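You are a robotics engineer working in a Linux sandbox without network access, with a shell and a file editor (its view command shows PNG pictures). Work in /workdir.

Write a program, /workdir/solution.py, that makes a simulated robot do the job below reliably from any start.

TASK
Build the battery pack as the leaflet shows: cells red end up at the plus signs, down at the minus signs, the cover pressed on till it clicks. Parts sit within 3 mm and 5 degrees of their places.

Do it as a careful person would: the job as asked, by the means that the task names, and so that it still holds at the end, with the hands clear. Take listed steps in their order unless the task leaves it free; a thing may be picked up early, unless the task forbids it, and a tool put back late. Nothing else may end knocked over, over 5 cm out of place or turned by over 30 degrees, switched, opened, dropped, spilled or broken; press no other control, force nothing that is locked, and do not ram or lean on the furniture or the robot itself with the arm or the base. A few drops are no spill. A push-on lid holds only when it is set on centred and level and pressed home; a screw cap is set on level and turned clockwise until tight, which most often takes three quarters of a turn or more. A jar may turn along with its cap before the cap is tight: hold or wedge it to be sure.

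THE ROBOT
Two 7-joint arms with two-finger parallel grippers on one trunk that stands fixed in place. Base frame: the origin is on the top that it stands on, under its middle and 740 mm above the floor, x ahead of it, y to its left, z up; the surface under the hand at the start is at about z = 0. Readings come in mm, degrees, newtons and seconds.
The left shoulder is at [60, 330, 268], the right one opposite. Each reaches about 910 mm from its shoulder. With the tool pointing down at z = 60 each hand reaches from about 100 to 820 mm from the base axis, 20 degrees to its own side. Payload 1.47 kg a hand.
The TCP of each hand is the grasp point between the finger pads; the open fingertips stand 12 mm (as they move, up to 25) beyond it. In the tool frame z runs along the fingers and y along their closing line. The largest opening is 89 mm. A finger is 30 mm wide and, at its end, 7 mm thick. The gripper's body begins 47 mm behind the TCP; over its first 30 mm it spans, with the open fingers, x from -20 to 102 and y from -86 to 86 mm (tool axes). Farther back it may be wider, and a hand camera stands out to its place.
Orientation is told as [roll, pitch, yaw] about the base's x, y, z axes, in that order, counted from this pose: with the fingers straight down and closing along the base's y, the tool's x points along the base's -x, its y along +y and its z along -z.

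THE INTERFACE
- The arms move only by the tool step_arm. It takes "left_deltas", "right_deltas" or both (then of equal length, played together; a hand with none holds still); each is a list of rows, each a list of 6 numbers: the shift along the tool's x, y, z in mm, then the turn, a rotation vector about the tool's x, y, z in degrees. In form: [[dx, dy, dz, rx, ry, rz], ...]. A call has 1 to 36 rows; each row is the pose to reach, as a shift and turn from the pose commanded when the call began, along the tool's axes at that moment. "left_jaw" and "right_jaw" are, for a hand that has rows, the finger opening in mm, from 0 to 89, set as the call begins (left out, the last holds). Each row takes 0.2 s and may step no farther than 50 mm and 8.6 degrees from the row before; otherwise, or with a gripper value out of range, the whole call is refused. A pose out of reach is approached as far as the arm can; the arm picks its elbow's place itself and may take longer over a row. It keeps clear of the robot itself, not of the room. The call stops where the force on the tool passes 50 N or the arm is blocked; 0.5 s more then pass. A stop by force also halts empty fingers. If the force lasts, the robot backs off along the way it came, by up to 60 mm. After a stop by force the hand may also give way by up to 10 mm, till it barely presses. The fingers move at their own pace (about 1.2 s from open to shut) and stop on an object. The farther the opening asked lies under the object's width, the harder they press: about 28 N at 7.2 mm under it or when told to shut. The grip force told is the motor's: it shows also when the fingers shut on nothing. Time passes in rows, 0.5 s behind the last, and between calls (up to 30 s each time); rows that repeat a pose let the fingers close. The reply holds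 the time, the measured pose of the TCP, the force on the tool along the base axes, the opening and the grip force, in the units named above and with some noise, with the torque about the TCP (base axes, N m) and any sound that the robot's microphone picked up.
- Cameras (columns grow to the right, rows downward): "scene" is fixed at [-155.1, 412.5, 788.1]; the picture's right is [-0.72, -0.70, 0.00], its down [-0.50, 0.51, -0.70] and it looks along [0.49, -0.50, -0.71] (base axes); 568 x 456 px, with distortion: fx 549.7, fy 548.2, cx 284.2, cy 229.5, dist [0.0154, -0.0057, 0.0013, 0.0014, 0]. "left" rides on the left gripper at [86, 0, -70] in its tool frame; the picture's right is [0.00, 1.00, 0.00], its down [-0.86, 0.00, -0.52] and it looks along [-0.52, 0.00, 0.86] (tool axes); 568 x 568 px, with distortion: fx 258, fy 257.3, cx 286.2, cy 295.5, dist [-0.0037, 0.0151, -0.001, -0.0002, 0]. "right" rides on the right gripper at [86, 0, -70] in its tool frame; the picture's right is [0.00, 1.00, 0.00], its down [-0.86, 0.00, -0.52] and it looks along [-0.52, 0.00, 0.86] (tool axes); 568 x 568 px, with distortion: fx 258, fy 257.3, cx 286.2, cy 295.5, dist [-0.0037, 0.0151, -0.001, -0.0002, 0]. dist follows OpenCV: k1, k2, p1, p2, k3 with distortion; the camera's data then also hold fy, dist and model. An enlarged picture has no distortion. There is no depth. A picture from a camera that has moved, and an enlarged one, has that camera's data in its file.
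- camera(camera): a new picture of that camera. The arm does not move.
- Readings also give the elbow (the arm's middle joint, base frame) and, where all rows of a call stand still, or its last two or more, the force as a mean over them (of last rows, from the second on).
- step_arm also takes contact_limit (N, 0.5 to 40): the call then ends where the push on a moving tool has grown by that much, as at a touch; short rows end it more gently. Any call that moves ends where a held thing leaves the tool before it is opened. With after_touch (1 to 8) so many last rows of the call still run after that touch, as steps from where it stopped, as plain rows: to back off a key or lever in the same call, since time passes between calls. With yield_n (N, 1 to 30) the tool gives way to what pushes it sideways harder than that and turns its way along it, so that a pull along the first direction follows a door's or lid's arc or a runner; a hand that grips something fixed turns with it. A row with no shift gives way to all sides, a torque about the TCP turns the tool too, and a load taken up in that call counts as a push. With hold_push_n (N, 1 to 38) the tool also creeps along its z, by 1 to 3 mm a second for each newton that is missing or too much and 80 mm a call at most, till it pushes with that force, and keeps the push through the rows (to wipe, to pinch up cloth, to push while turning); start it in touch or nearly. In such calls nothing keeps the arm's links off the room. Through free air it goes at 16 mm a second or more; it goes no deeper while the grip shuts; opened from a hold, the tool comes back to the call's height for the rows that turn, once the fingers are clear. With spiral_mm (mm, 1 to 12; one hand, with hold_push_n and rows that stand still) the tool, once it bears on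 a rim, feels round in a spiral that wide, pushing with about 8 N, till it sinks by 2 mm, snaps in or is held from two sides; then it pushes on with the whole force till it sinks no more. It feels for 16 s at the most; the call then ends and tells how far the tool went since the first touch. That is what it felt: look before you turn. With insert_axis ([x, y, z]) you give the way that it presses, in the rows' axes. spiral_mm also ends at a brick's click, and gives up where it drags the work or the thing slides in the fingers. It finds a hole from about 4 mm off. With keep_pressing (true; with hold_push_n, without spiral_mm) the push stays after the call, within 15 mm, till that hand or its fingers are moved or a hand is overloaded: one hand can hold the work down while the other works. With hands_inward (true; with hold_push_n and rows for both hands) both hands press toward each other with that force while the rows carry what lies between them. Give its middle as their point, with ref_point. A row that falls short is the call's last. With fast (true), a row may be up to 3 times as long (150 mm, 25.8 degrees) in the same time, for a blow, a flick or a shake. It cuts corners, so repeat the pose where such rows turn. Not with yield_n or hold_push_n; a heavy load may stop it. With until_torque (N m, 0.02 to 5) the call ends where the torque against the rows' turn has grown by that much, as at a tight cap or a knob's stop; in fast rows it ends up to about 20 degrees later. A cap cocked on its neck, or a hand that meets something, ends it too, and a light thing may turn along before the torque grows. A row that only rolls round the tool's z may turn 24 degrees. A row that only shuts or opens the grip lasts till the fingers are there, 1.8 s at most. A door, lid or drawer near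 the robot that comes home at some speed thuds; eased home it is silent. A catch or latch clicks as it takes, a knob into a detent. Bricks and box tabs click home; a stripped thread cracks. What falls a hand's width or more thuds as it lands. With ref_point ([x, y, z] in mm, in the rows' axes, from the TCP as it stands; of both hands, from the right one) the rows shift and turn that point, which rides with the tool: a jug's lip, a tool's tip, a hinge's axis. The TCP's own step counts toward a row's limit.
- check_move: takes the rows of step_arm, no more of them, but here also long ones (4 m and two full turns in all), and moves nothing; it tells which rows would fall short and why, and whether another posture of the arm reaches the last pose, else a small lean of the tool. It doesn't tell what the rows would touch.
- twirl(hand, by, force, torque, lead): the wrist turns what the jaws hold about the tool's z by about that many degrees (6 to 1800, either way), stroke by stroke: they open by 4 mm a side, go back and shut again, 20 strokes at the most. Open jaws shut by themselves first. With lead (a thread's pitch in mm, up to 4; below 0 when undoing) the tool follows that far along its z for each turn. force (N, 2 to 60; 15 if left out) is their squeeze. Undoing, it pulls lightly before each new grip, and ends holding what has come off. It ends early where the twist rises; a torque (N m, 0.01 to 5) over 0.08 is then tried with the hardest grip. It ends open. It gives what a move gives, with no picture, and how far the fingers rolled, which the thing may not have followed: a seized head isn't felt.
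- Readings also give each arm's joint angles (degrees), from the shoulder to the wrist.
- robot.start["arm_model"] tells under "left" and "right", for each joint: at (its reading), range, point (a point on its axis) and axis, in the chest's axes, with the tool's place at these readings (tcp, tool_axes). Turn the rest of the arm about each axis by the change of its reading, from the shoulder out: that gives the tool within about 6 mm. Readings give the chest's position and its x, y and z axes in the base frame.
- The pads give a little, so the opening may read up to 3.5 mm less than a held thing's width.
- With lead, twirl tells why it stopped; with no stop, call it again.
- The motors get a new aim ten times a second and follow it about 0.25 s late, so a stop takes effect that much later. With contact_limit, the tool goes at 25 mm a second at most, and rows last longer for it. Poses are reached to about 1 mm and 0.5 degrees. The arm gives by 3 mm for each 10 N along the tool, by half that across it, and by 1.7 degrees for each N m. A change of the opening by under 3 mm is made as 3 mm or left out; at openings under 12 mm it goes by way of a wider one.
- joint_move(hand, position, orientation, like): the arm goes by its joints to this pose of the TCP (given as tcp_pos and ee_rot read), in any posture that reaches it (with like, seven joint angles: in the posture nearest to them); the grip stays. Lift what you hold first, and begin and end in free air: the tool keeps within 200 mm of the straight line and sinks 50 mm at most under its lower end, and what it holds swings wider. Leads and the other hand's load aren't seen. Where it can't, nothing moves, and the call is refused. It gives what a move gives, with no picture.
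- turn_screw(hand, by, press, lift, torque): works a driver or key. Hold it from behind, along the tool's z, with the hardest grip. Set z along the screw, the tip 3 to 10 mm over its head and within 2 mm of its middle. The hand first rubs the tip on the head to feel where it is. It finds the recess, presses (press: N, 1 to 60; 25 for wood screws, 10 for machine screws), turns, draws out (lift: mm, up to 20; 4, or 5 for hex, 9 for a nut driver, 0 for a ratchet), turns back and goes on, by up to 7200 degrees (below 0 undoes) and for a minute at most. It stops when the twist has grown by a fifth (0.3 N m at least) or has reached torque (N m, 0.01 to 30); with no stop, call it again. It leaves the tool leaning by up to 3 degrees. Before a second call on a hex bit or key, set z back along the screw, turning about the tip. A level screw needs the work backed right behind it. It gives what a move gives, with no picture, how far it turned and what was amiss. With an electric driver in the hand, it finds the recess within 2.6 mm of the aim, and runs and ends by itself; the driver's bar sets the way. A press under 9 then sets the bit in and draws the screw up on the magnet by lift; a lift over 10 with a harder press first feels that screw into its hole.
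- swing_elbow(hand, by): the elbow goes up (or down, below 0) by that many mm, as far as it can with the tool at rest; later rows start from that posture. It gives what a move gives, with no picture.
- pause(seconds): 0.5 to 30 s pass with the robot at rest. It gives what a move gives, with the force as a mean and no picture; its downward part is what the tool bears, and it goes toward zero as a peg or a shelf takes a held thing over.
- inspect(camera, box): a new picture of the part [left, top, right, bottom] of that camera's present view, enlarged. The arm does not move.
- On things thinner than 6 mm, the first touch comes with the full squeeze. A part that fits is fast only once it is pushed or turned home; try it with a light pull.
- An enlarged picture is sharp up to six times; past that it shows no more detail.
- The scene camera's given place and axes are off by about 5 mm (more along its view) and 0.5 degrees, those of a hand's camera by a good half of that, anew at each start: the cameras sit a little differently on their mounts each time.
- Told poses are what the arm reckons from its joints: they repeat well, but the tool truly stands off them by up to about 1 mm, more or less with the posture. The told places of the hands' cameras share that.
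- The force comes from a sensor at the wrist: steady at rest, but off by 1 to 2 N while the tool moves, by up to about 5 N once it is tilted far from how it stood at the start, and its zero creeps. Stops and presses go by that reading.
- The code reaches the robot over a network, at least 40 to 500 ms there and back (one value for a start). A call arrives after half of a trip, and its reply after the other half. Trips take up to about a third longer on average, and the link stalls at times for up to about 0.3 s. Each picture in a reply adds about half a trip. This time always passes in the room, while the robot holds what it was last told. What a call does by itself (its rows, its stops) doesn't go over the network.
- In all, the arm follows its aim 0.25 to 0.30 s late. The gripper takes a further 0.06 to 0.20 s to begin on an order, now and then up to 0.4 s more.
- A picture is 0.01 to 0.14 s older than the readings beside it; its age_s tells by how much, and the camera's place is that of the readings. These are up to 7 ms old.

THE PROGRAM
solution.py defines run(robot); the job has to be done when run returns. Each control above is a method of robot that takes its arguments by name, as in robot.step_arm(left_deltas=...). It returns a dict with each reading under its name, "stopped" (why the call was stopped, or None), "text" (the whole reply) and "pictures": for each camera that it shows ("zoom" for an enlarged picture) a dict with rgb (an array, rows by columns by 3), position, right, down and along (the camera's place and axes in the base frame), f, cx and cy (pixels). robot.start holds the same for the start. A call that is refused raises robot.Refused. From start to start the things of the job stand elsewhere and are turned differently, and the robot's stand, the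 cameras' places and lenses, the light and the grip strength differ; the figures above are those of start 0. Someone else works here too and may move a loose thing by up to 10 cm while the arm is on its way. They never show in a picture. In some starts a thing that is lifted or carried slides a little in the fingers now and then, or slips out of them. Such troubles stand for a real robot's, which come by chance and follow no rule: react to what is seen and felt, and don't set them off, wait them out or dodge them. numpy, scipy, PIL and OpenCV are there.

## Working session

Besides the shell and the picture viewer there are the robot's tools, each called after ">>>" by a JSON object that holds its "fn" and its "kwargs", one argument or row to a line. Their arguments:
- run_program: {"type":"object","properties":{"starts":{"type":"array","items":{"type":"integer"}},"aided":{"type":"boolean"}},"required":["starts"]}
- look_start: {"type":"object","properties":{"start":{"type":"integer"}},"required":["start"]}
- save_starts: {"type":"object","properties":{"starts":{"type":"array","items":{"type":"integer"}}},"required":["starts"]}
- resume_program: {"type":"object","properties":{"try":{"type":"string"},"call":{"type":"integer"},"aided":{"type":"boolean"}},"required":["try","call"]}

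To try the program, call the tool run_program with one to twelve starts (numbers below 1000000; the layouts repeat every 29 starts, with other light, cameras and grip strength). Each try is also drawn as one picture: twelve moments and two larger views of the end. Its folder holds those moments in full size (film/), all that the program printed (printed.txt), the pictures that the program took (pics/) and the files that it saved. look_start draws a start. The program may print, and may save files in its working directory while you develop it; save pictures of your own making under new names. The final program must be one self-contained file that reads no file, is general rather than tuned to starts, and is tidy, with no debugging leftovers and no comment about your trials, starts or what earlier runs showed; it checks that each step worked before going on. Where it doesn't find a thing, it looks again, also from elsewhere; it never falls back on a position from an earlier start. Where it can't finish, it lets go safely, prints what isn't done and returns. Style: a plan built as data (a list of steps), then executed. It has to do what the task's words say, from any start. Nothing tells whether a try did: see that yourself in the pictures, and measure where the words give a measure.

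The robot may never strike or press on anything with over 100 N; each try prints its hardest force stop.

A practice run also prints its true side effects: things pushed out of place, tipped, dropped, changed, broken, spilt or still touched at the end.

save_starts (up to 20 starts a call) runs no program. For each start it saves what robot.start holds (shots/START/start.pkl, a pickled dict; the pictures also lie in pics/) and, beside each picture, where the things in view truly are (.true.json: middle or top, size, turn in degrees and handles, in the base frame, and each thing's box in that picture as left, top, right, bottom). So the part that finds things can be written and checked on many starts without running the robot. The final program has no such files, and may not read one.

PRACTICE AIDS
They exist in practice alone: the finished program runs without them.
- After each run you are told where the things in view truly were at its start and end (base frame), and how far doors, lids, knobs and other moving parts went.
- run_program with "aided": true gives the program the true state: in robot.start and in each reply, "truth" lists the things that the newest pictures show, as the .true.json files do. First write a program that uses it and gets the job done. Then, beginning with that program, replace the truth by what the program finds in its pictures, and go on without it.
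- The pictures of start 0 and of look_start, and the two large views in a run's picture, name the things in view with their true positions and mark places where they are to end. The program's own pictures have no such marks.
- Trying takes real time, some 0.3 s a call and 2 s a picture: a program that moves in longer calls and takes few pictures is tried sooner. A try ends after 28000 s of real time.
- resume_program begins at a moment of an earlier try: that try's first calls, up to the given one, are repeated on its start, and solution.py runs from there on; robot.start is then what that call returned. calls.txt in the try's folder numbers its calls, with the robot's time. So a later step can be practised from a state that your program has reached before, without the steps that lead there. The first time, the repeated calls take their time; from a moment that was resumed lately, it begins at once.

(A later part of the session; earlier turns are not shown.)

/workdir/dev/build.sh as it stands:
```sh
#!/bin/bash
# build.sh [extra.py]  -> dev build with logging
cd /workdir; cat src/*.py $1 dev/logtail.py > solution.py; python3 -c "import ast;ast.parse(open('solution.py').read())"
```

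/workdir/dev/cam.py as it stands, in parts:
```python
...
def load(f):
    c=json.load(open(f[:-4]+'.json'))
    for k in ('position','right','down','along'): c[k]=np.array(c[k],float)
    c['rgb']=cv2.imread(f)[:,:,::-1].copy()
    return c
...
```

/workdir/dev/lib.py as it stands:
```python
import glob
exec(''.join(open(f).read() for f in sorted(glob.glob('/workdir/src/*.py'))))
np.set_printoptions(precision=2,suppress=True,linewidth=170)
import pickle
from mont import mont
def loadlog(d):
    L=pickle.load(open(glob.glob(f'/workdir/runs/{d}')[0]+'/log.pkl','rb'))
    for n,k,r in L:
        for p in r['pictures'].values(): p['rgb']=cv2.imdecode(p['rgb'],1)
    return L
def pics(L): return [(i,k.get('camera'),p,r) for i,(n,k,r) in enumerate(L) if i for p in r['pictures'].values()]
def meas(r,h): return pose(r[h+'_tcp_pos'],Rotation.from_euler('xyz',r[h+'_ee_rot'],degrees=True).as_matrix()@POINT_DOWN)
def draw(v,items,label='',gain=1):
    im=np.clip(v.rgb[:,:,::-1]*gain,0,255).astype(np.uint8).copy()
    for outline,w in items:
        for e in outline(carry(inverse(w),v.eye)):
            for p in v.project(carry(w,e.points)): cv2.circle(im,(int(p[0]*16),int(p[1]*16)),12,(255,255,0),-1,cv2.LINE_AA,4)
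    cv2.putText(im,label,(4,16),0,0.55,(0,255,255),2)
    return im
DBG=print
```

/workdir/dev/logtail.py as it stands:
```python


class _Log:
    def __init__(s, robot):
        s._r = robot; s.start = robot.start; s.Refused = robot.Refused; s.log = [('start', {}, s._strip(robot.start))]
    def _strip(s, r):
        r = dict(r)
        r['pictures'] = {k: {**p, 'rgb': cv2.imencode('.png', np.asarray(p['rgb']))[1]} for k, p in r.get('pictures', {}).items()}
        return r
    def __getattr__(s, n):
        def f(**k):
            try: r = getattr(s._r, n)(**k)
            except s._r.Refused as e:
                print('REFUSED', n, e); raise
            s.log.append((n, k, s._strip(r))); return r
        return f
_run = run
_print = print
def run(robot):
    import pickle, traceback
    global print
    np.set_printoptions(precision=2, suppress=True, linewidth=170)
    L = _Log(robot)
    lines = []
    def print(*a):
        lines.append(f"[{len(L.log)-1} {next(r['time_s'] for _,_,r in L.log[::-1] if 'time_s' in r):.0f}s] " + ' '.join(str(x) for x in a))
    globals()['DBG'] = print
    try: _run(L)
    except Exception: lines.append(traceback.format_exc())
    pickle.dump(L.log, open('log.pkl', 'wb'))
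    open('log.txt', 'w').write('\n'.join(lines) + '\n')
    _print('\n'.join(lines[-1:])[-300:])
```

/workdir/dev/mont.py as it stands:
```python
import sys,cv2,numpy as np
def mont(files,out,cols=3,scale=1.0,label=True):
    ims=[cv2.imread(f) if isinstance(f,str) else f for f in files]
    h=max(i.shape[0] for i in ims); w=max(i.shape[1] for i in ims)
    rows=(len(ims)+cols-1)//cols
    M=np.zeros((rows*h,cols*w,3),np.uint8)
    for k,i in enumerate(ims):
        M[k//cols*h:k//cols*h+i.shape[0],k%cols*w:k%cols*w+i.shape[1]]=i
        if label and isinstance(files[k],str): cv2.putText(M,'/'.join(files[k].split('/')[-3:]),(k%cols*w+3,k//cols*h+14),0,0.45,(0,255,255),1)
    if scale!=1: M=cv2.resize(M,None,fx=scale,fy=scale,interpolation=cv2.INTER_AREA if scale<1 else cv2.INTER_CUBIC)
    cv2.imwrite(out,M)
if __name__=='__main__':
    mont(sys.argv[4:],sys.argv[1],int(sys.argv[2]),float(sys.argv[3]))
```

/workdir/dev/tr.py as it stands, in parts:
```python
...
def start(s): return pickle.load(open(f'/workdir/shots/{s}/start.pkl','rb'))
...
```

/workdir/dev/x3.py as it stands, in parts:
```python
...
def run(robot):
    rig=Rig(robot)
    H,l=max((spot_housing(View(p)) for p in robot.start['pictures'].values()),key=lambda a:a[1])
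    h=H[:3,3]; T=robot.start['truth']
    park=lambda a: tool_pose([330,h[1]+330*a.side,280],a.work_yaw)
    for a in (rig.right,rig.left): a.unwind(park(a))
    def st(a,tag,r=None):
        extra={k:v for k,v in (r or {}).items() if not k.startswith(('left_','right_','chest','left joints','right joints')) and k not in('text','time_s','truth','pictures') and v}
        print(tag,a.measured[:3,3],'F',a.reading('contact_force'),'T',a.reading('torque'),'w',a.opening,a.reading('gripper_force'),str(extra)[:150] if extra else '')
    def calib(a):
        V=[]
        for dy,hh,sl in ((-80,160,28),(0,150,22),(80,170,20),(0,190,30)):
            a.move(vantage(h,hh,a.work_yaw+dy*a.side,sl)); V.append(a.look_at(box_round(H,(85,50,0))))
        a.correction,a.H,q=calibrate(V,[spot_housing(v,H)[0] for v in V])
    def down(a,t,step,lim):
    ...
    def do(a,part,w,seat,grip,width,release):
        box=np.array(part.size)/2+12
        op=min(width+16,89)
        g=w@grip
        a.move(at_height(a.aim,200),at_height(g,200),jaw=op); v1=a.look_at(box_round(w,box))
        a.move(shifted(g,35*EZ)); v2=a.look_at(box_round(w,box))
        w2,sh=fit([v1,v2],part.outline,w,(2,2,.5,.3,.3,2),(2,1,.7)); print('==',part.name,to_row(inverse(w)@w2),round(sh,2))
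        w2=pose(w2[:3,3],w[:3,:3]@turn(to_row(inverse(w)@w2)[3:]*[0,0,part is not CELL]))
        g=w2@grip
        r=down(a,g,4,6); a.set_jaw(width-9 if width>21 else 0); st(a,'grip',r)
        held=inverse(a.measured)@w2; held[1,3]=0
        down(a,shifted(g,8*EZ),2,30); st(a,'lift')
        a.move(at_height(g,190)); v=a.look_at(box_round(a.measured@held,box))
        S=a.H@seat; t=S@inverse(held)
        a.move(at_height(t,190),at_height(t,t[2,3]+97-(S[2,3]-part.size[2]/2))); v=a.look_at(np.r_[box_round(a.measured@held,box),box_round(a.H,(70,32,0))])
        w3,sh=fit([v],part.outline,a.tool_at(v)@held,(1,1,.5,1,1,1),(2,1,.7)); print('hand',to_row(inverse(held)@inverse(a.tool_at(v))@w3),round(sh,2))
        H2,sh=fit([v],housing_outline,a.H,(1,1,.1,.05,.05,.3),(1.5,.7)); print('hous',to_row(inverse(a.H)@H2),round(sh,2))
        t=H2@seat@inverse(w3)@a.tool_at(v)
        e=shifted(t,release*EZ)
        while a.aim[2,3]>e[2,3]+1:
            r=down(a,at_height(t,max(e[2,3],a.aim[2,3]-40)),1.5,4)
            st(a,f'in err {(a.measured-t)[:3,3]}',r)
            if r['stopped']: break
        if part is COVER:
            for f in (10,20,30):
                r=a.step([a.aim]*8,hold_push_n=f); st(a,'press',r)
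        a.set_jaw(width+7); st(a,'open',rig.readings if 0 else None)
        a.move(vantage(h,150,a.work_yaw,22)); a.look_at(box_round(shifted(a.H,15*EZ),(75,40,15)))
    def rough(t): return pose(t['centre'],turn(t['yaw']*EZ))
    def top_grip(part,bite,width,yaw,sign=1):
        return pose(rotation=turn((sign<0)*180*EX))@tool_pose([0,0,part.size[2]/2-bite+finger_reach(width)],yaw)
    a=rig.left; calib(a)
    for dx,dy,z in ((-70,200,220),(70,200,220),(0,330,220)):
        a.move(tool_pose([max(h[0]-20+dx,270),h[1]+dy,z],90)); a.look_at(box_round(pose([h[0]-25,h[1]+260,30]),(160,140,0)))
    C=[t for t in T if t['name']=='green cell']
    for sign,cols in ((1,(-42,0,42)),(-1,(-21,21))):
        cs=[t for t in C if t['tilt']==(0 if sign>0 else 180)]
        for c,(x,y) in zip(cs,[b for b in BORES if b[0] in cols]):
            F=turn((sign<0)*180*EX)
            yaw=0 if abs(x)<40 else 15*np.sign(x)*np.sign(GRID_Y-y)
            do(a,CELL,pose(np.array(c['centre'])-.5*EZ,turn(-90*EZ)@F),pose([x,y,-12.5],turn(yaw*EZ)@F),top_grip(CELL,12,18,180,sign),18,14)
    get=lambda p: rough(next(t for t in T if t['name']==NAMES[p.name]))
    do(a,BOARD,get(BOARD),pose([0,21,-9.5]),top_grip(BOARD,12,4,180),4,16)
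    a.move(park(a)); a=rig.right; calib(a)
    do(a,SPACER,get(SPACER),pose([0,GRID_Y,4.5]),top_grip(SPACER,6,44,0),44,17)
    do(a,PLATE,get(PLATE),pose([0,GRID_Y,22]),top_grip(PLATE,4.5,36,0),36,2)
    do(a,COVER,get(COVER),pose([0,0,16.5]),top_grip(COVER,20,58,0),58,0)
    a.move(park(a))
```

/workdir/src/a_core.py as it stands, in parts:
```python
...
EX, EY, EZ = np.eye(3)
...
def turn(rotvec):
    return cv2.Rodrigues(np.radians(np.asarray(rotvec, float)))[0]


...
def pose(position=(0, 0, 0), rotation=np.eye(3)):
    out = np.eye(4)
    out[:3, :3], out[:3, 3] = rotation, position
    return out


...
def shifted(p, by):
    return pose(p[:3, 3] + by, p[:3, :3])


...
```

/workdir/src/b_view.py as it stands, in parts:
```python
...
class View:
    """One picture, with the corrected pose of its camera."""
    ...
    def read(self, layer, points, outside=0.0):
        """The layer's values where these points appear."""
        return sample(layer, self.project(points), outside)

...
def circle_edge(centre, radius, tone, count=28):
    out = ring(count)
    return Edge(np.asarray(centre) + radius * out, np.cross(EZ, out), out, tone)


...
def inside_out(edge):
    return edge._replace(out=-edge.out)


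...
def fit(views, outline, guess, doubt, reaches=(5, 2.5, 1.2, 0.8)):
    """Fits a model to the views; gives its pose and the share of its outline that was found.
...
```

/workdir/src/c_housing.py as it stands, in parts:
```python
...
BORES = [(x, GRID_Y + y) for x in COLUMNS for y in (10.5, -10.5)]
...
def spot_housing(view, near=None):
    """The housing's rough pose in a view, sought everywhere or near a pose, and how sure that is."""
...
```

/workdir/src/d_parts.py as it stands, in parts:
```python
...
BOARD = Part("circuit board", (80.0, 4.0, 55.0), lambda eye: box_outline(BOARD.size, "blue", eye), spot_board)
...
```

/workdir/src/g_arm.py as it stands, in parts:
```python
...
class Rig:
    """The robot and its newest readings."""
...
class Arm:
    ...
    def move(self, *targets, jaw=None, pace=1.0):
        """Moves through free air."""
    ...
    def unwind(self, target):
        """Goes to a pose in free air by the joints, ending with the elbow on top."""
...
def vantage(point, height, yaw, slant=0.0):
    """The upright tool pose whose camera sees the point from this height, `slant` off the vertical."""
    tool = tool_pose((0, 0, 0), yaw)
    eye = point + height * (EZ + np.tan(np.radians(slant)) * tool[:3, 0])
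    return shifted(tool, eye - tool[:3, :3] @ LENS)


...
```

```bash
cd /workdir; cut -c1-200 runs/009*/log.txt
```

```text
[10 22s] calib [ 0.05  0.24 -3.16 -0.18 -0.13  0.13] [ 345.98 -149.75   62.99] [  0.17   0.25 -89.91] play [0.02 0.1  0.06 0.03 0.01 0.01] med 0.0645
[20 37s] == cell [-0.62  0.96  0.21 -0.08 -0.    0.  ] 0.68
[22 43s] grip [228.  193.5  88.1] F [-0.2  0.   0.5] T [-0.03 -0.06  0.  ] w 18.0 28.5 
[23 45s] lift [229.  193.6  95.4] F [ 0.3  0.6 -0.2] T [-0.11  0.05 -0.01] w 18.0 27.7 
[27 51s] hand [-0.45  0.83  0.1  -0.03 -0.7   0.  ] 0.7
[27 51s] hous [-0.1   0.19  0.03  0.   -0.01  0.02] 0.98
[28 58s] in err [ 0.64  0.09 38.32] [ 352.8 -109.   135.3] F [ 0.3  0.6 -0.2] T [-0.08  0.06  0.  ] w 18.0 28.2 
[29 63s] in err [ 0.14 -0.01 14.02] [ 352.3 -109.1  111. ] F [ 0.1  0.5 -0.2] T [-0.09  0.   -0.01] w 18.0 28.6 
[30 64s] open [ 352.3 -109.1  111.1] F [0.2 0.4 0.2] T [-0.07  0.01 -0.01] w 24.8 0.1 
[36 72s] == cell [-0.71  0.95  0.57  0.14 -0.06 -0.  ] 0.64
[38 78s] grip [273.1  95.1  89.6] F [0.2 0.4 0.6] T [-0.06  0.02  0.  ] w 18.4 28.5 
[39 80s] lift [273.   94.5  97.8] F [ 0.1  0.5 -0.2] T [-0.04  0.02 -0.01] w 18.4 27.6 
[43 86s] hand [-0.49  0.75 -0.27 -0.57 -0.47  0.  ] 0.67
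[43 86s] hous [ 0.44  0.49 -0.02 -0.   -0.01 -0.14] 0.85
[44 93s] in err [ 0.23  0.15 38.43] [ 330.9 -108.3  134.9] F [ 0.2  0.3 -0.1] T [-0.06  0.03  0.01] w 18.0 27.5 
[45 97s] in err [-0.27  0.25 13.93] [ 330.4 -108.2  110.4] F [-0.1  0.3  0.3] T [-0.06 -0.01  0.01] w 18.0 28.1 
[46 99s] open [ 330.5 -108.2  110.6] F [0.  0.5 0.7] T [-0.09  0.    0.01] w 24.8 0.2 
[52 107s] == cell [-1.1   1.03  0.37 -0.12 -0.08 -0.  ] 0.74
[54 113s] grip [321.9 170.4  90.1] F [0.4 0.3 0.5] T [-0.06  0.05  0.  ] w 18.4 28.2 
[55 115s] lift [322.1 169.9  97.6] F [-0.2  0.3  0.2] T [-0.05 -0.03 -0.01] w 18.4 27.6 
[59 121s] hand [-0.27  0.94 -0.04 -0.34 -0.56  0.  ] 0.78
[59 121s] hous [0.13 0.11 0.01 0.   0.   0.02] 0.7
[60 128s] in err [ 0.06  0.15 38.24] [ 351.3 -150.3  135. ] F [0.7 0.4 0.2] T [-0.04  0.05  0.01] w 18.4 27.6 
[61 133s] in err [-0.04  0.15 13.24] [ 351.2 -150.3  110. ] F [ 0.5  0.6 -0.1] T [-0.08  0.05  0.  ] w 18.4 28.2 
[62 135s] open [ 351.3 -150.4  110.3] F [0.1 0.5 0.3] T [-0.08  0.    0.  ] w 24.8 0.0 
[68 142s] == cell [-1.23  0.6   0.11 -0.25 -0.09 -0.  ] 0.62
[70 148s] grip [322.8  70.1  89.9] F [-0.1  0.3  0.7] T [-0.08 -0.05  0.01] w 18.4 28.1 
[71 150s] lift [322.7  70.5  97.7] F [-0.1  0.2 -0.3] T [-0.03 -0.03  0.  ] w 18.4 27.8 
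[75 156s] hand [-0.41  0.8  -0.03 -0.71 -0.71  0.  ] 0.7
[75 156s] hous [ 0.42  0.11 -0.03 -0.   -0.   -0.03] 0.68
[76 163s] in err [ 0.25  0.35 39.24] [ 330.5 -151.1  136. ] F [0.2 1.1 0.4] T [-0.13  0.02  0.01] w 18.4 28.2 
[77 167s] in err [-0.35  0.55 13.74] [ 329.9 -150.9  110.5] F [1.  2.  0.3] T [ 0.02 -0.15  0.01] w 18.4 28.2 
[78 169s] open [ 330.6 -151.4  110.5] F [0.2 0.7 0.5] T [-0.1   0.03  0.01] w 24.8 0.0 
[84 177s] == cell [-1.41  0.95  0.33 -0.24 -0.05 -0.  ] 0.68
[86 183s] grip [371.8 195.2  89.6] F [0.1 0.9 0.7] T [-0.15  0.    0.01] w 18.4 28.1 
[87 185s] lift [371.7 195.3  97.6] F [ 0.2  0.6 -0.1] T [-0.09  0.02  0.  ] w 18.4 27.6 
[91 192s] hand [ 0.08  0.92 -0.2  -0.64 -0.66  0.  ] 0.72
[91 192s] hous [-0.05  0.02 -0.    0.    0.01  0.15] 0.44
[92 199s] in err [ 0.04 -0.09 39.86] [ 351.2 -192.2  136.1] F [0.6 0.  0.1] T [0.   0.09 0.03] w 18.4 27.2 
[93 203s] in err [-0.46 -0.19 14.46] [ 350.7 -192.3  110.7] F [0.1 0.5 0.6] T [-0.09  0.01  0.  ] w 18.4 28.6 
[94 205s] open [ 350.7 -192.4  110.9] F [0.1 0.6 0.9] T [-0.1   0.01  0.01] w 24.8 0.2 
[100 213s] == cell [-1.49  0.4  -0.07 -0.17 -0.08 -0.  ] 0.66
[102 219s] grip [372.5  95.8  89.8] F [-0.2  0.5  1. ] T [-0.08 -0.04  0.02] w 18.4 28.6 
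[103 221s] lift [372.9  95.6  97.1] F [0.  0.5 0. ] T [-0.08 -0.01  0.01] w 18.4 27.9 
[107 227s] hand [-0.26  1.09  0.05  0.   -0.73  0.  ] 0.67
[107 227s] hous [-0.05 -0.32 -0.01  0.    0.01  0.06] 0.48
[108 234s] in err [-0.03  0.15 38.59] [ 330.2 -192.6  135.2] F [0.1 0.6 0.1] T [-0.08  0.02  0.02] w 18.0 28.0 
[109 238s] in err [-0.13  0.55 13.79] [ 330.1 -192.2  110.4] F [0.3 0.8 0.1] T [-0.08  0.05  0.02] w 18.0 28.1 
[110 240s] open [ 330.6 -192.5  111.1] F [-0.2  0.3  0.5] T [-0.05 -0.03  0.01] w 24.8 0.1 
[116 249s] == cell [-0.16 -0.35 -0.72  0.04  0.12 -0.  ] 0.71
[118 255s] grip [272.9 144.2  90.2] F [0.3 0.5 0.7] T [-0.09  0.01  0.  ] w 18.4 28.2 
[119 256s] lift [271.9 143.9  98.2] F [ 0.5  0.5 -0.2] T [-0.06  0.03  0.  ] w 18.4 28.1 
[123 262s] hand [-0.46 -0.53 -0.18 -0.9   0.08  0.  ] 0.68
[123 262s] hous [ 0.34 -0.03 -0.    0.    0.01  0.06] 0.64
[124 270s] in err [-0.17  0.02 39.63] [ 351.  -129.7  136. ] F [0.1 0.7 0.3] T [-0.1  -0.01  0.  ] w 18.4 27.4 
[125 274s] in err [-0.07  0.12 14.03] [ 351.1 -129.6  110.4] F [ 0.4  0.6 -0.2] T [-0.12  0.05  0.02] w 18.4 28.0 
[126 276s] open [ 351.2 -129.7  110.6] F [0.1 0.5 0.3] T [-0.09  0.02  0.02] w 24.8 0.1 
[132 284s] == cell [ 0.13 -1.05 -0.6   0.01  0.12  0.  ] 0.62
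[134 290s] grip [322.6 219.2  89.8] F [0.3 0.9 0.7] T [-0.14  0.04  0.02] w 18.4 27.9 
[135 292s] lift [322.  218.6  98. ] F [0.3 0.5 0.2] T [-0.09  0.04  0.01] w 18.4 27.9 
[139 299s] hand [-0.67 -0.45 -0.18 -1.07 -0.07 -0.  ] 0.64
[139 299s] hous [ 0.58  0.   -0.02 -0.    0.    0.05] 0.54
[140 306s] in err [ 0.27 -0.29 39.11] [ 330.5 -130.1  135.2] F [0.  0.6 0. ] T [-0.1   0.    0.02] w 18.4 27.9 
[141 310s] in err [-0.03 -0.19 14.01] [ 330.2 -130.   110.1] F [0.1 0.5 0.2] T [-0.09  0.03  0.02] w 18.4 28.0 
[142 312s] open [ 330.3 -130.1  110.3] F [-0.1  0.4  0.6] T [-0.08  0.    0.01] w 24.8 0.1 
[148 320s] == cell [-0.82 -0.36 -0.11 -0.04  0.14 -0.  ] 0.7
[150 326s] grip [323.  120.2  90. ] F [-0.2  0.3  0.3] T [-0.05 -0.05  0.02] w 18.4 28.1 
[151 328s] lift [322.2 119.5  97.2] F [-0.1  0.2 -0.1] T [-0.01 -0.04  0.  ] w 18.4 28.1 
[155 334s] hand [-0.17 -0.77 -0.16 -1.14  0.25  0.  ] 0.7
[155 334s] hous [ 0.53 -0.41 -0.03  0.    0.01  0.06] 0.45
[156 341s] in err [-0.04  0.12 38.72] [ 350.5 -171.3  135.3] F [0.1 0.1 0. ] T [-0.02 -0.01  0.02] w 18.4 28.2 
[157 345s] in err [ 0.36  0.22 13.72] [ 350.9 -171.2  110.3] F [-0.5  0.3  0.1] T [-0.07 -0.08  0.01] w 18.4 27.8 
[158 347s] open [ 350.9 -171.3  110.5] F [-0.2  0.3  0.8] T [-0.05 -0.03  0.01] w 24.8 0.0 
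[164 355s] == cell [-0.78 -0.07 -0.5  -0.1   0.07 -0.  ] 0.69
[166 361s] grip [372.6 144.6  89.6] F [-0.1  0.3  0.6] T [-0.06 -0.01  0.  ] w 18.4 27.8 
[167 363s] lift [372.2 144.9  98. ] F [ 0.2  0.7 -0.1] T [-0.12  0.04  0.01] w 18.4 28.4 
[171 369s] hand [-0.1  -0.36  0.04 -1.11  0.21  0.  ] 0.63
[171 369s] hous [ 0.4  -0.26 -0.01 -0.    0.    0.05] 0.42
[172 376s] in err [-0.08 -0.2  39.39] [ 329.9 -172.   135.4] F [0.3 0.5 0.2] T [-0.09  0.03  0.03] w 18.4 27.8 
[173 381s] in err [ 0.02  0.   14.39] [ 330.  -171.8  110.4] F [ 0.   0.2 -0.1] T [-0.06  0.    0.02] w 18.4 27.8 
[174 382s] open [ 330.1 -171.9  110.5] F [0.1 0.3 0.4] T [-0.06  0.    0.02] w 25.2 0.2 
[180 391s] == circuit board [-0.06  0.23 -0.1  -0.   -0.03  0.46] 0.51
[182 397s] grip [445.  144.8  76.8] F [0.1 0.2 0.2] T [-0.04  0.02  0.02] w 4.0 26.1 
[183 399s] lift [444.5 145.   85.5] F [ 0.   0.2 -0.3] T [-0.05  0.    0.01] w 4.0 25.8 
[187 405s] hand [-0.19  1.06 -0.13 -0.13 -0.09 -0.01] 0.78
[187 405s] hous [ 0.46  0.04 -0.01  0.    0.01  0.07] 0.32
[188 412s] in err [ 0.21 -0.28 32.81] [ 366.1 -151.1  126.3] F [-0.6  0.6  0.5] T [-0.05 -0.03  0.01] w 4.0 25.9 {'stopped': "stopped in row 27 (left hand): the force on the tool changed by as much as
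[189 414s] open [ 366.1 -151.1  126.3] F [-0.1  0.3  0.4] T [-0.05 -0.03  0.02] w 10.8 0.0 
[200 436s] calib [-0.59 -8.75 -6.    1.23  1.32 -0.14] [ 357.44 -160.88   63.  ] [ -0.03   0.03 -89.04] play [0.22 0.18 0.11 0.01 0.01 0.  ] med 0.195
[204 444s] == spacer [ 0.01  0.05 -0.08 -0.02 -0.27  0.15] 0.25
[206 449s] grip [ 326.5 -467.    44.3] F [-0.1  0.4 -0.2] T [-0.06 -0.01  0.01] w 44.3 24.5 
[207 451s] lift [ 326.7 -467.2   52.3] F [ 0.1  0.6 -0.4] T [-0.08  0.02  0.  ] w 44.3 24.3 
[211 458s] hand [-0.01 -0.18 -0.18  0.27  0.15  0.42] 0.3
[211 458s] hous [ 0.09 -0.01 -0.    0.    0.    0.07] 0.14
[212 462s] in err [ 0.7   0.38 20.25] [ 354.4 -160.6  110.3] F [-0.2  0.3  0.7] T [-0.04  0.01  0.01] w 44.3 24.7 {'stopped': "stopped in row 12 (right hand): the force on the tool changed by as much 
[213 463s] open [ 354.4 -160.5  110.2] F [ 0.   0.5 -0.3] T [-0.07  0.01  0.01] w 50.8 0.0 
[219 472s] == contact plate [ 0.4  -0.24  0.47  0.02 -0.09  0.3 ] 0.22
[221 478s] grip [ 405.6 -469.1   41.3] F [0.  0.5 0.1] T [-0.06  0.03  0.01] w 36.0 24.0 
[222 480s] lift [ 404.7 -469.3   49. ] F [ 0.   0.2 -0.5] T [-0.03  0.01  0.  ] w 36.0 24.1 
[226 486s] hand [-0.1  -0.48  0.74 -0.07  0.08  0.84] 0.45
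[226 486s] hous [ 0.13 -0.19  0.01 -0.   -0.   -0.05] 0.1
[227 489s] in err [ 0.19  0.33 10.4 ] [ 353.9 -160.5  116.5] F [0.  0.4 0.4] T [-0.03  0.04  0.01] w 36.0 24.3 {'stopped': "stopped in row 5 (right hand): the force on the tool changed by as much as w
[228 490s] open [ 353.8 -160.5  116.4] F [ 0.1  0.5 -0.1] T [-0.07  0.02  0.01] w 43.2 0.0 
[234 499s] == cover [-0.57 -0.03  0.14  0.    0.07  0.63] 0.23
[236 505s] grip [ 232.3 -411.3   44.7] F [0.  0.3 0.2] T [-0.04  0.01 -0.01] w 58.0 27.8 
[237 507s] lift [ 232.5 -410.4   51.9] F [ 0.1  0.4 -0.9] T [-0.06  0.02  0.01] w 58.0 27.7 
[241 513s] hand [ 0.45 -0.63  0.44  0.42  1.2   0.43] 0.64
[241 513s] hous [-0.13  0.09 -0.01  0.    0.    0.04] 0.07
[242 517s] in err [ 0.49 -0.01 21.7 ] [ 358.8 -160.6  119.3] F [0.  0.2 0.8] T [0.03 0.05 0.01] w 58.0 27.3 {'stopped': "stopped in row 11 (right hand): the force on the tool changed by as much as was
[243 520s] press [ 360.  -160.4  118.2] F [-1.4 -1.7 10.4] T [0.27 0.4  0.11] w 58.0 27.3 
[244 522s] press [ 360.7 -159.7  117.5] F [-1.4 -3.4 19.6] T [0.12 0.69 0.14] w 58.0 27.3 
[245 525s] press [ 362.7 -159.1  108.7] F [-0.3 -3.8 26.4] T [-0.06  0.85  0.05] w 60.8 27.9 
[246 527s] open [ 362.6 -159.1  108.8] F [-0.1  0.5 -0.1] T [-0.07 -0.01  0.01] w 64.8 0.1 
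Traceback (most recent call last):
  File "solution.py", line 856, in run
    try: _run(L)
         ~~~~^^^
  File "solution.py", line 827, in run
    do(a,COVER,get(COVER),pose([0,0,16.5]),top_grip(COVER,20,58,0),58,0)
    ~~^^^^^^^^^^^^^^^^^^^^^^^^^^^^^^^^^^^^^^^^^^^^^^^^^^^^^^^^^^^^^^^^^^
  File "solution.py", line 808, in do
    a.move(vantage(h,150,a.work_yaw,22)); a.look_at(box_round(shifted(a.H,15*EZ),(75,40,15)))
    ~~~~~~^^^^^^^^^^^^^^^^^^^^^^^^^^^^^^
  File "solution.py", line 712, in move
    raise Trouble(f"the {self.name} arm fell short of its aim")
<run_path>.Trouble: the right arm fell short of its aim
```

```bash
cd /workdir/dev && cat > t8.py <<'E'
from lib import *
import sys
L=loadlog(sys.argv[1]); P={i:p for i,c,p,r in pics(L)}
idx=[int(x) for x in sys.argv[4:]]
if not idx: print(list(P))
else: mont([draw(View(P[i]),[],str(i)) for i in idx],'/workdir/view/a.png',int(sys.argv[2]),float(sys.argv[3]))
E
python3 t8.py '009*' 4 0.7 12 16 20 171 176 187 191 211 215 226 230 241; ls -la --time-style=full-iso ../runs/009*/pics | awk '{print $7,$9}' | grep png | awk 'NR%8==1' | cut -c1-8,19-; head -5 ../runs/009*/calls.txt | cut -c1-200
```

```text
00:00:00 000_left.png
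00:00:00 018_zoom.png
00:00:00 046_zoom.png
00:00:00 083_zoom.png
00:00:00 113_zoom.png
00:00:00 142_zoom.png
00:00:00 170_zoom.png
00:00:00 198_zoom.png
00:00:00 228_zoom.png
00:00:00 250_zoom.png
00:00:00 275_zoom.png
1 3.9 s joint_move
2 6.6 s joint_move
3 10.0 s step_arm
4 10.5 s inspect
5 14.3 s step_arm
```

View /workdir/view/a.png

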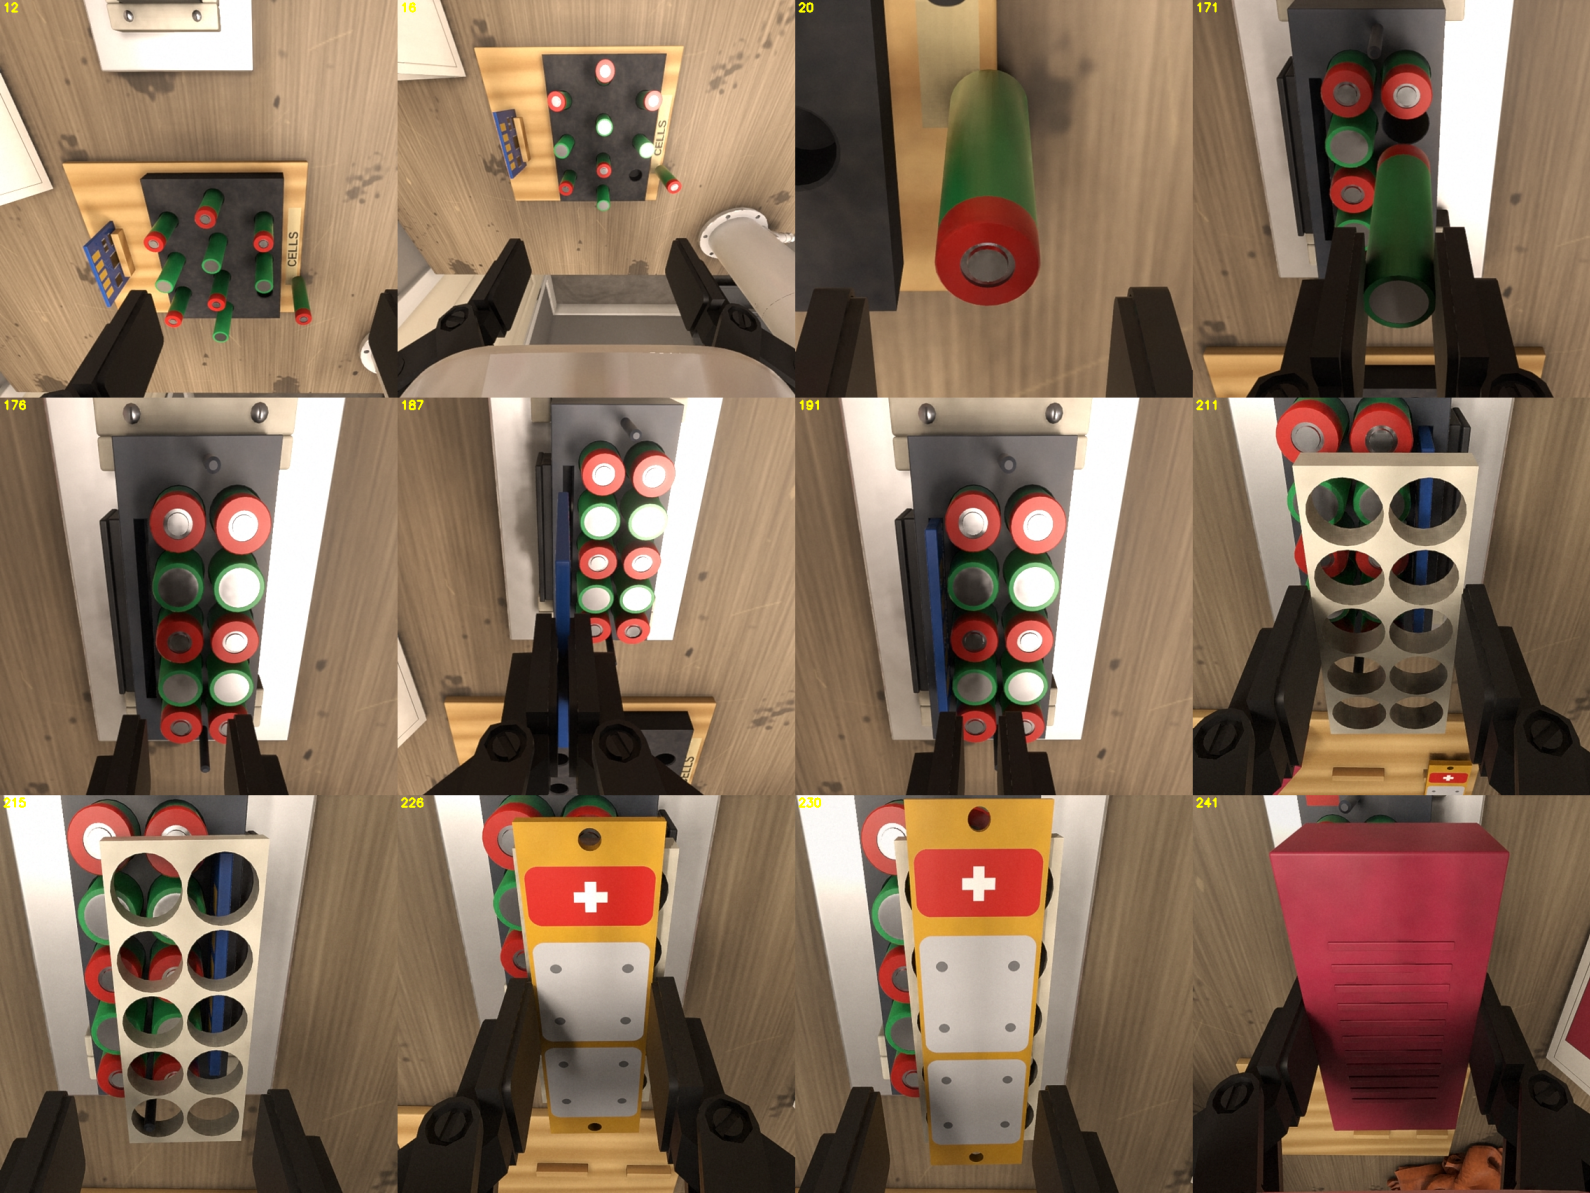

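```bash
cd /workdir && python3 - <<'E'
import re,pickle,base64,zlib
s=open('dev/logtail.py').read()
s=s.replace("            try: r = getattr(s._r, n)(**k)","            import time; t0 = time.time(); c0 = time.process_time()\n            try: r = getattr(s._r, n)(**k)")
s=s.replace("s.log.append((n, k, s._strip(r))); return r","s.log.append((n, k, {**s._strip(r), 'real': (t0, time.time(), c0)})); return r")
open('dev/logtail.py','w').write(s)
L=pickle.load(open('runs/009_start0/log.pkl','rb'))
st=dict(L[0][2]); st['pictures']={k:{**p,'rgb':None} for k,p in st['pictures'].items()}
blob=base64.b64encode(zlib.compress(pickle.dumps(st))).decode()
x=open('dev/x3.py').read()
x=x.replace("""    rig=Rig(robot)
    H,l=max((spot_housing(View(p)) for p in robot.start['pictures'].values()),key=lambda a:a[1])
""",f"""    import pickle,base64,zlib
    now=robot.start; robot.start=pickle.loads(zlib.decompress(base64.b64decode('{blob}')))
    for p in robot.start['pictures'].values(): p['rgb']=np.zeros((568,568,3))
    rig=Rig(robot); rig.readings.update(now)
    for a in rig.arms: a.aim=a.measured
    H=pose([345,-150,63],turn(-90*EZ))
    global housing_outline
    old=housing_outline
    def housing_outline(eye):
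        E=old(eye)[14:]
        for x,y in BORES:
            red=x in(-42,0,42)
            E.append(inside_out(circle_edge([x,y,20],5 if red else 7.3,'red' if red else 'green')))
        return E
""").replace("    for a in (rig.right,rig.left): a.unwind(park(a))\n","").replace("[spot_housing(v,H)[0] for v in V]","[fit([v],housing_outline,H,(5,5,3,.1,.1,1),(7,5,3,2))[0] for v in V]")
i=x.index("    a=rig.left; calib(a)"); j=x.index("    get=lambda")
x=x[:i]+"    a=rig.left\n"+x[j:]
x=re.sub(r"    do\(a,BOARD.*\n","",x)
x=x.replace("t=H2@seat","t=a.H@seat").replace("        a.move(vantage(h,150","        a.move(shifted(a.aim,40*EZ),vantage(h,180")
open('dev/x4.py','w').write(x)
E
dev/build.sh dev/x4.py; sed -n 188,192p runs/009*/calls.txt
```

```text
188 412.0 s step_arm
189 413.8 s step_arm
190 415.4 s step_arm
191 415.9 s inspect
192 419.3 s step_arm
```

>>> {"fn": "resume_program", "kwargs": {
  "try": "009_start0",
  "call": 190
}}

```text
start 0: the program ran to its end; ended at 533 s after 56 calls; force stops 0; side effects: none; picture: runs/010_start0/film.png
truly, at the start (base frame, mm): green cell middle [228.0, 193.0, 42.0], turned -143.0 degrees; green cell middle [272.0, 144.0, 44.0], turned -90.0 degrees; green cell middle [272.0, 94.0, 44.0], turned -90.0 degrees; green cell middle [321.0, 219.0, 44.0], turned -90.0 degrees; green cell middle [321.0, 169.0, 44.0], turned -90.0 degrees; green cell middle [322.0, 119.0, 44.0], turned -90.0 degrees; green cell middle [322.0, 69.0, 44.0], turned -90.0 degrees; green cell middle [371.0, 194.0, 44.0], turned -90.0 degrees; green cell middle [372.0, 144.0, 44.0], turned -90.0 degrees; green cell middle [372.0, 94.0, 44.0], turned -90.0 degrees; blue circuit board middle [445.0, 145.0, 37.0],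 turned -90.0 degrees; white cell spacer middle [327.0, -467.0, 22.0], turned -91.0 degrees; yellow contact plate middle [405.0, -469.0, 19.0], turned -91.0 degrees; red pack cover middle [232.0, -411.0, 26.0], turned -120.0 degrees; battery leaflet middle [604.0, -138.0, 133.0], turned -88.0 degrees; cell housing middle [349.0, -150.0, 53.0], turned -90.0 degrees
truly, at the end (base frame, mm): green cell middle [352.0, -108.0, 51.0], turned -127.0 degrees; green cell middle [352.0, -129.0, 51.0], turned -89.0 degrees; green cell middle [331.0, -108.0, 51.0], turned -93.0 degrees; green cell middle [331.0, -129.0, 51.0], turned -89.0 degrees; green cell middle [352.0, -150.0, 51.0], turned -90.0 degrees; green cell middle [352.0, -171.0, 51.0], turned -89.0 degrees; green cell middle [331.0, -150.0, 51.0], turned -89.0 degrees; green cell middle [352.0, -192.0, 51.0], turned -104.0 degrees; green cell middle [331.0, -171.0, 51.0], turned -89.0 degrees; green cell middle [331.0, -191.0, 51.0], turned -63.0 degrees; blue circuit board middle [366.0, -150.0, 55.0], turned -90.0 degrees; red pack cover middle [345.0, -150.0, 79.0], turned -90.0 degrees; cell housing middle [349.0, -150.0, 53.0], turned -90.0 degrees; pack jig middle [345.0, -150.0, 16.0], turned -90.0 degrees; battery leaflet middle [604.0, -138.0, 133.0], turned -88.0 degrees; cell board middle [351.0, 144.0, 15.0], turned -90.0 degrees
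ge(h,180,a.work_yaw,22)); a.look_at(box_round(shifted(a.H,15*EZ),(75,40,15)))
    ~~~~~~^^^^^^^^^^^^^^^^^^^^^^^^^^^^^^^^^^^^^^^^^^^^^^^^^^^
  File "solution.py", line 712, in move
    raise Trouble(f"the {self.name} arm fell short of its aim")
<run_path>.Trouble: the right arm fell short of its aim
```

```bash
cd /workdir; cut -c1-200 runs/010*/log.txt; cat > dev/cost.py <<'E'
import pickle,sys,glob,collections
for d in sorted(glob.glob('/workdir/runs/'+sys.argv[1])):
    L=pickle.load(open(d+'/log.pkl','rb')); c=collections.Counter(); n=collections.Counter()
    for name,k,r in L[1:]: c[name]+=r['real'][1]-r['real'][0]; n[name]+=1
    print(d[14:],{k:(n[k],round(v)) for k,v in c.items()},'span',round(L[1][2]['real'][0]%1e5),round(L[-1][2]['real'][1]-L[1][2]['real'][0]),'cpu',round(L[-1][2]['real'][2]))
E
python3 dev/cost.py '010*'
```

```text
[9 435s] calib [ 2.81 -2.58 -1.16 -0.41  0.23  0.19] [ 344.76 -150.83   65.99] [ -0.23  -0.09 -89.82] play [0.1  0.17 0.16 0.02 0.01 0.02] med 0.12449999999999999
[13 443s] == spacer [ 0.57 -0.31  0.44 -0.03  0.   -0.18] 0.25
[15 449s] grip [ 326.3 -467.7   44.6] F [0.1 0.4 0.1] T [-0.06  0.01  0.  ] w 43.9 23.8 
[16 451s] lift [ 327.1 -467.2   52.7] F [ 0.3  0.8 -0.4] T [-0.12  0.06  0.  ] w 43.9 25.1 
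[20 457s] hand [0.54 0.49 0.79 0.1  0.78 0.21] 0.41
[20 457s] hous [ 0.17  0.14 -0.01  0.   -0.   -0.01] 0.37
[21 461s] in err [ 0.23  0.35 17.04] [ 340.5 -149.7  108.9] F [-0.1  0.5 -0.3] T [-0.08 -0.01  0.  ] w 43.9 24.5 
[22 462s] open [ 340.6 -149.7  109. ] F [ 0.2  0.4 -0.2] T [-0.06  0.04  0.  ] w 50.8 0.1 
[28 471s] == contact plate [-0.2   0.02  0.37  0.06 -0.05 -0.25] 0.32
[30 477s] grip [ 405.5 -469.2   41.8] F [0.2 0.3 0.1] T [-0.05  0.02  0.01] w 36.0 24.3 
[31 479s] lift [ 404.7 -468.6   49.4] F [ 0.1  0.5 -0.7] T [-0.07  0.01  0.  ] w 36.0 24.4 
[35 485s] hand [-0.08 -0.1   0.37  0.05  0.01 -0.66] 0.24
[35 485s] hous [-0.1  -0.13  0.02  0.    0.   -0.17] 0.11
[36 488s] in err [0.04 0.65 3.15] [ 341.  -150.5  113.2] F [ 0.   1.  -0.7] T [-0.06  0.02 -0.03] w 36.0 24.1 {'stopped': "stopped in row 7 (right hand): the force on the tool changed by as much as wa
[37 490s] open [ 341.  -150.5  113.4] F [ 0.   0.5 -0.1] T [-0.07  0.01  0.  ] w 43.2 0.0 
[43 500s] == cover [ 0.95 -0.02  1.08 -0.15 -0.04  0.11] 0.56
[45 506s] grip [ 231.2 -411.3   45. ] F [0.1 0.3 0.3] T [-0.04 -0.01  0.  ] w 58.0 27.6 
[46 508s] lift [ 232.  -411.5   52.5] F [ 0.   0.3 -0.7] T [-0.04  0.    0.  ] w 58.0 27.4 
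[50 514s] hand [-0.56  0.06  1.61 -0.62 -0.16  0.4 ] 0.85
[50 514s] hous [-0.34  0.1  -0.01 -0.    0.    0.07] 0.12
[51 520s] in err [ 0.53 -0.18  0.91] [ 345.1 -151.2   99.7] F [-0.3  0.3  1.2] T [-0.05  0.08  0.01] w 58.0 27.7 
[52 523s] press [ 345.3 -150.9   99.2] F [-0.7 -0.1  7.7] T [-0.1   0.27  0.01] w 58.0 28.1 
[53 525s] press [ 345.4 -150.7   97.8] F [-5.4 -5.1 19.6] T [-0.15  0.42  0.06] w 58.0 27.3 {'heard': 'snap'}
[54 528s] press [ 345.8 -150.5   97.3] F [-8.9 -6.2 29.1] T [-0.16  0.36  0.02] w 58.0 27.8 
[55 530s] open [ 345.4 -150.8   97.4] F [ 0.   0.5 -0.3] T [-0.07  0.    0.01] w 65.2 0.0 
Traceback (most recent call last):
  File "solution.py", line 858, in run
    try: _run(L)
         ~~~~^^^
  File "solution.py", line 828, in run
    do(a,COVER,get(COVER),pose([0,0,16.5]),top_grip(COVER,20,58,0),58,0)
    ~~^^^^^^^^^^^^^^^^^^^^^^^^^^^^^^^^^^^^^^^^^^^^^^^^^^^^^^^^^^^^^^^^^^
  File "solution.py", line 819, in do
    a.move(shifted(a.aim,40*EZ),vantage(h,180,a.work_yaw,22)); a.look_at(box_round(shifted(a.H,15*EZ),(75,40,15)))
    ~~~~~~^^^^^^^^^^^^^^^^^^^^^^^^^^^^^^^^^^^^^^^^^^^^^^^^^^^
  File "solution.py", line 712, in move
    raise Trouble(f"the {self.name} arm fell short of its aim")
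<run_path>.Trouble: the right arm fell short of its aim

010_start0 {'step_arm': (38, 169), 'inspect': (18, 31)} span 6754 201 cpu 2
```

```bash
cd /workdir/dev; python3 - <<'E'
from lib import *
L=loadlog('010*')
for n,k,r in L[-5:]:
    print(n,np.array(k['right_deltas'])[[0,-1]].tolist() if 0 else np.array(k['right_deltas'])[-1],len(k['right_deltas']),r['right_tcp_pos'],r['right_ee_rot'],{a:b for a,b in r.items() if not a.startswith(('left','right_','chest','right joints')) and a not in('text','pictures','real','truth')})
print([l for l in L[53][2]['text'].split('\n') if not l.startswith('left')])
E
python3 t8.py '010*' 4 0.7 2 4 20 24 35 39 43 50
```

```text
step_arm [0. 0. 0. 0. 0. 0.] 8 [345.3, -150.9, 99.2] [0.3, 0.0, -89.9] {'stopped': None, 'time_s': 522.8}
step_arm [0. 0. 0. 0. 0. 0.] 8 [345.4, -150.7, 97.8] [0.2, -0.1, -89.8] {'stopped': None, 'time_s': 525.3, 'heard': 'snap'}
step_arm [0. 0. 0. 0. 0. 0.] 8 [345.8, -150.5, 97.3] [0.4, 0.0, -89.8] {'stopped': None, 'time_s': 528.0}
step_arm [0. 0. 0. 0. 0. 0.] 2 [345.4, -150.8, 97.4] [0.4, 0.1, -89.8] {'stopped': None, 'time_s': 530.4}
step_arm [-12.46   0.17 -75.43   0.4   -0.01   0.14] 5 [344.4, -163.6, 161.7] [0.2, -0.1, -90.3] {'stopped': None, 'time_s': 532.4}
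['time_s: 525.3', 'right_tcp_pos: [345.4, -150.7, 97.8]', 'right_ee_rot: [0.2, -0.1, -89.8]', 'right_contact_force: [-5.4, -5.1, 19.6]', 'right_mean force: [-5.12, -4.77, 18.63]', 'right_torque: [-0.15, 0.42, 0.06]', 'right_grip_width: 58.0', 'right_gripper_force: 27.3', 'right_joint angles: [93.0, -25.5, -63.2, 152.5, -33.3, 44.6, -33.0]', 'right_elbow: [112.1, -432.0, 542.8]', "right joints allow a turn about the tool's z of: [230.0, -170.0]", 'chest position: [0.1, -0.0, 267.8]', 'chest axes: [[1.0, 0.0, 0.0002], [0.0, 1.0, -0.0001], [-0.0002, 0.0001, 1.0]]', 'heard: snap']Traceback (most recent call last):
  File "/workdir/dev/t8.py", line 6, in <module>
    else: mont([draw(View(P[i]),[],str(i)) for i in idx],'/workdir/view/a.png',int(sys.argv[2]),float(sys.argv[3]))
                          ~^^^
KeyError: 2
```

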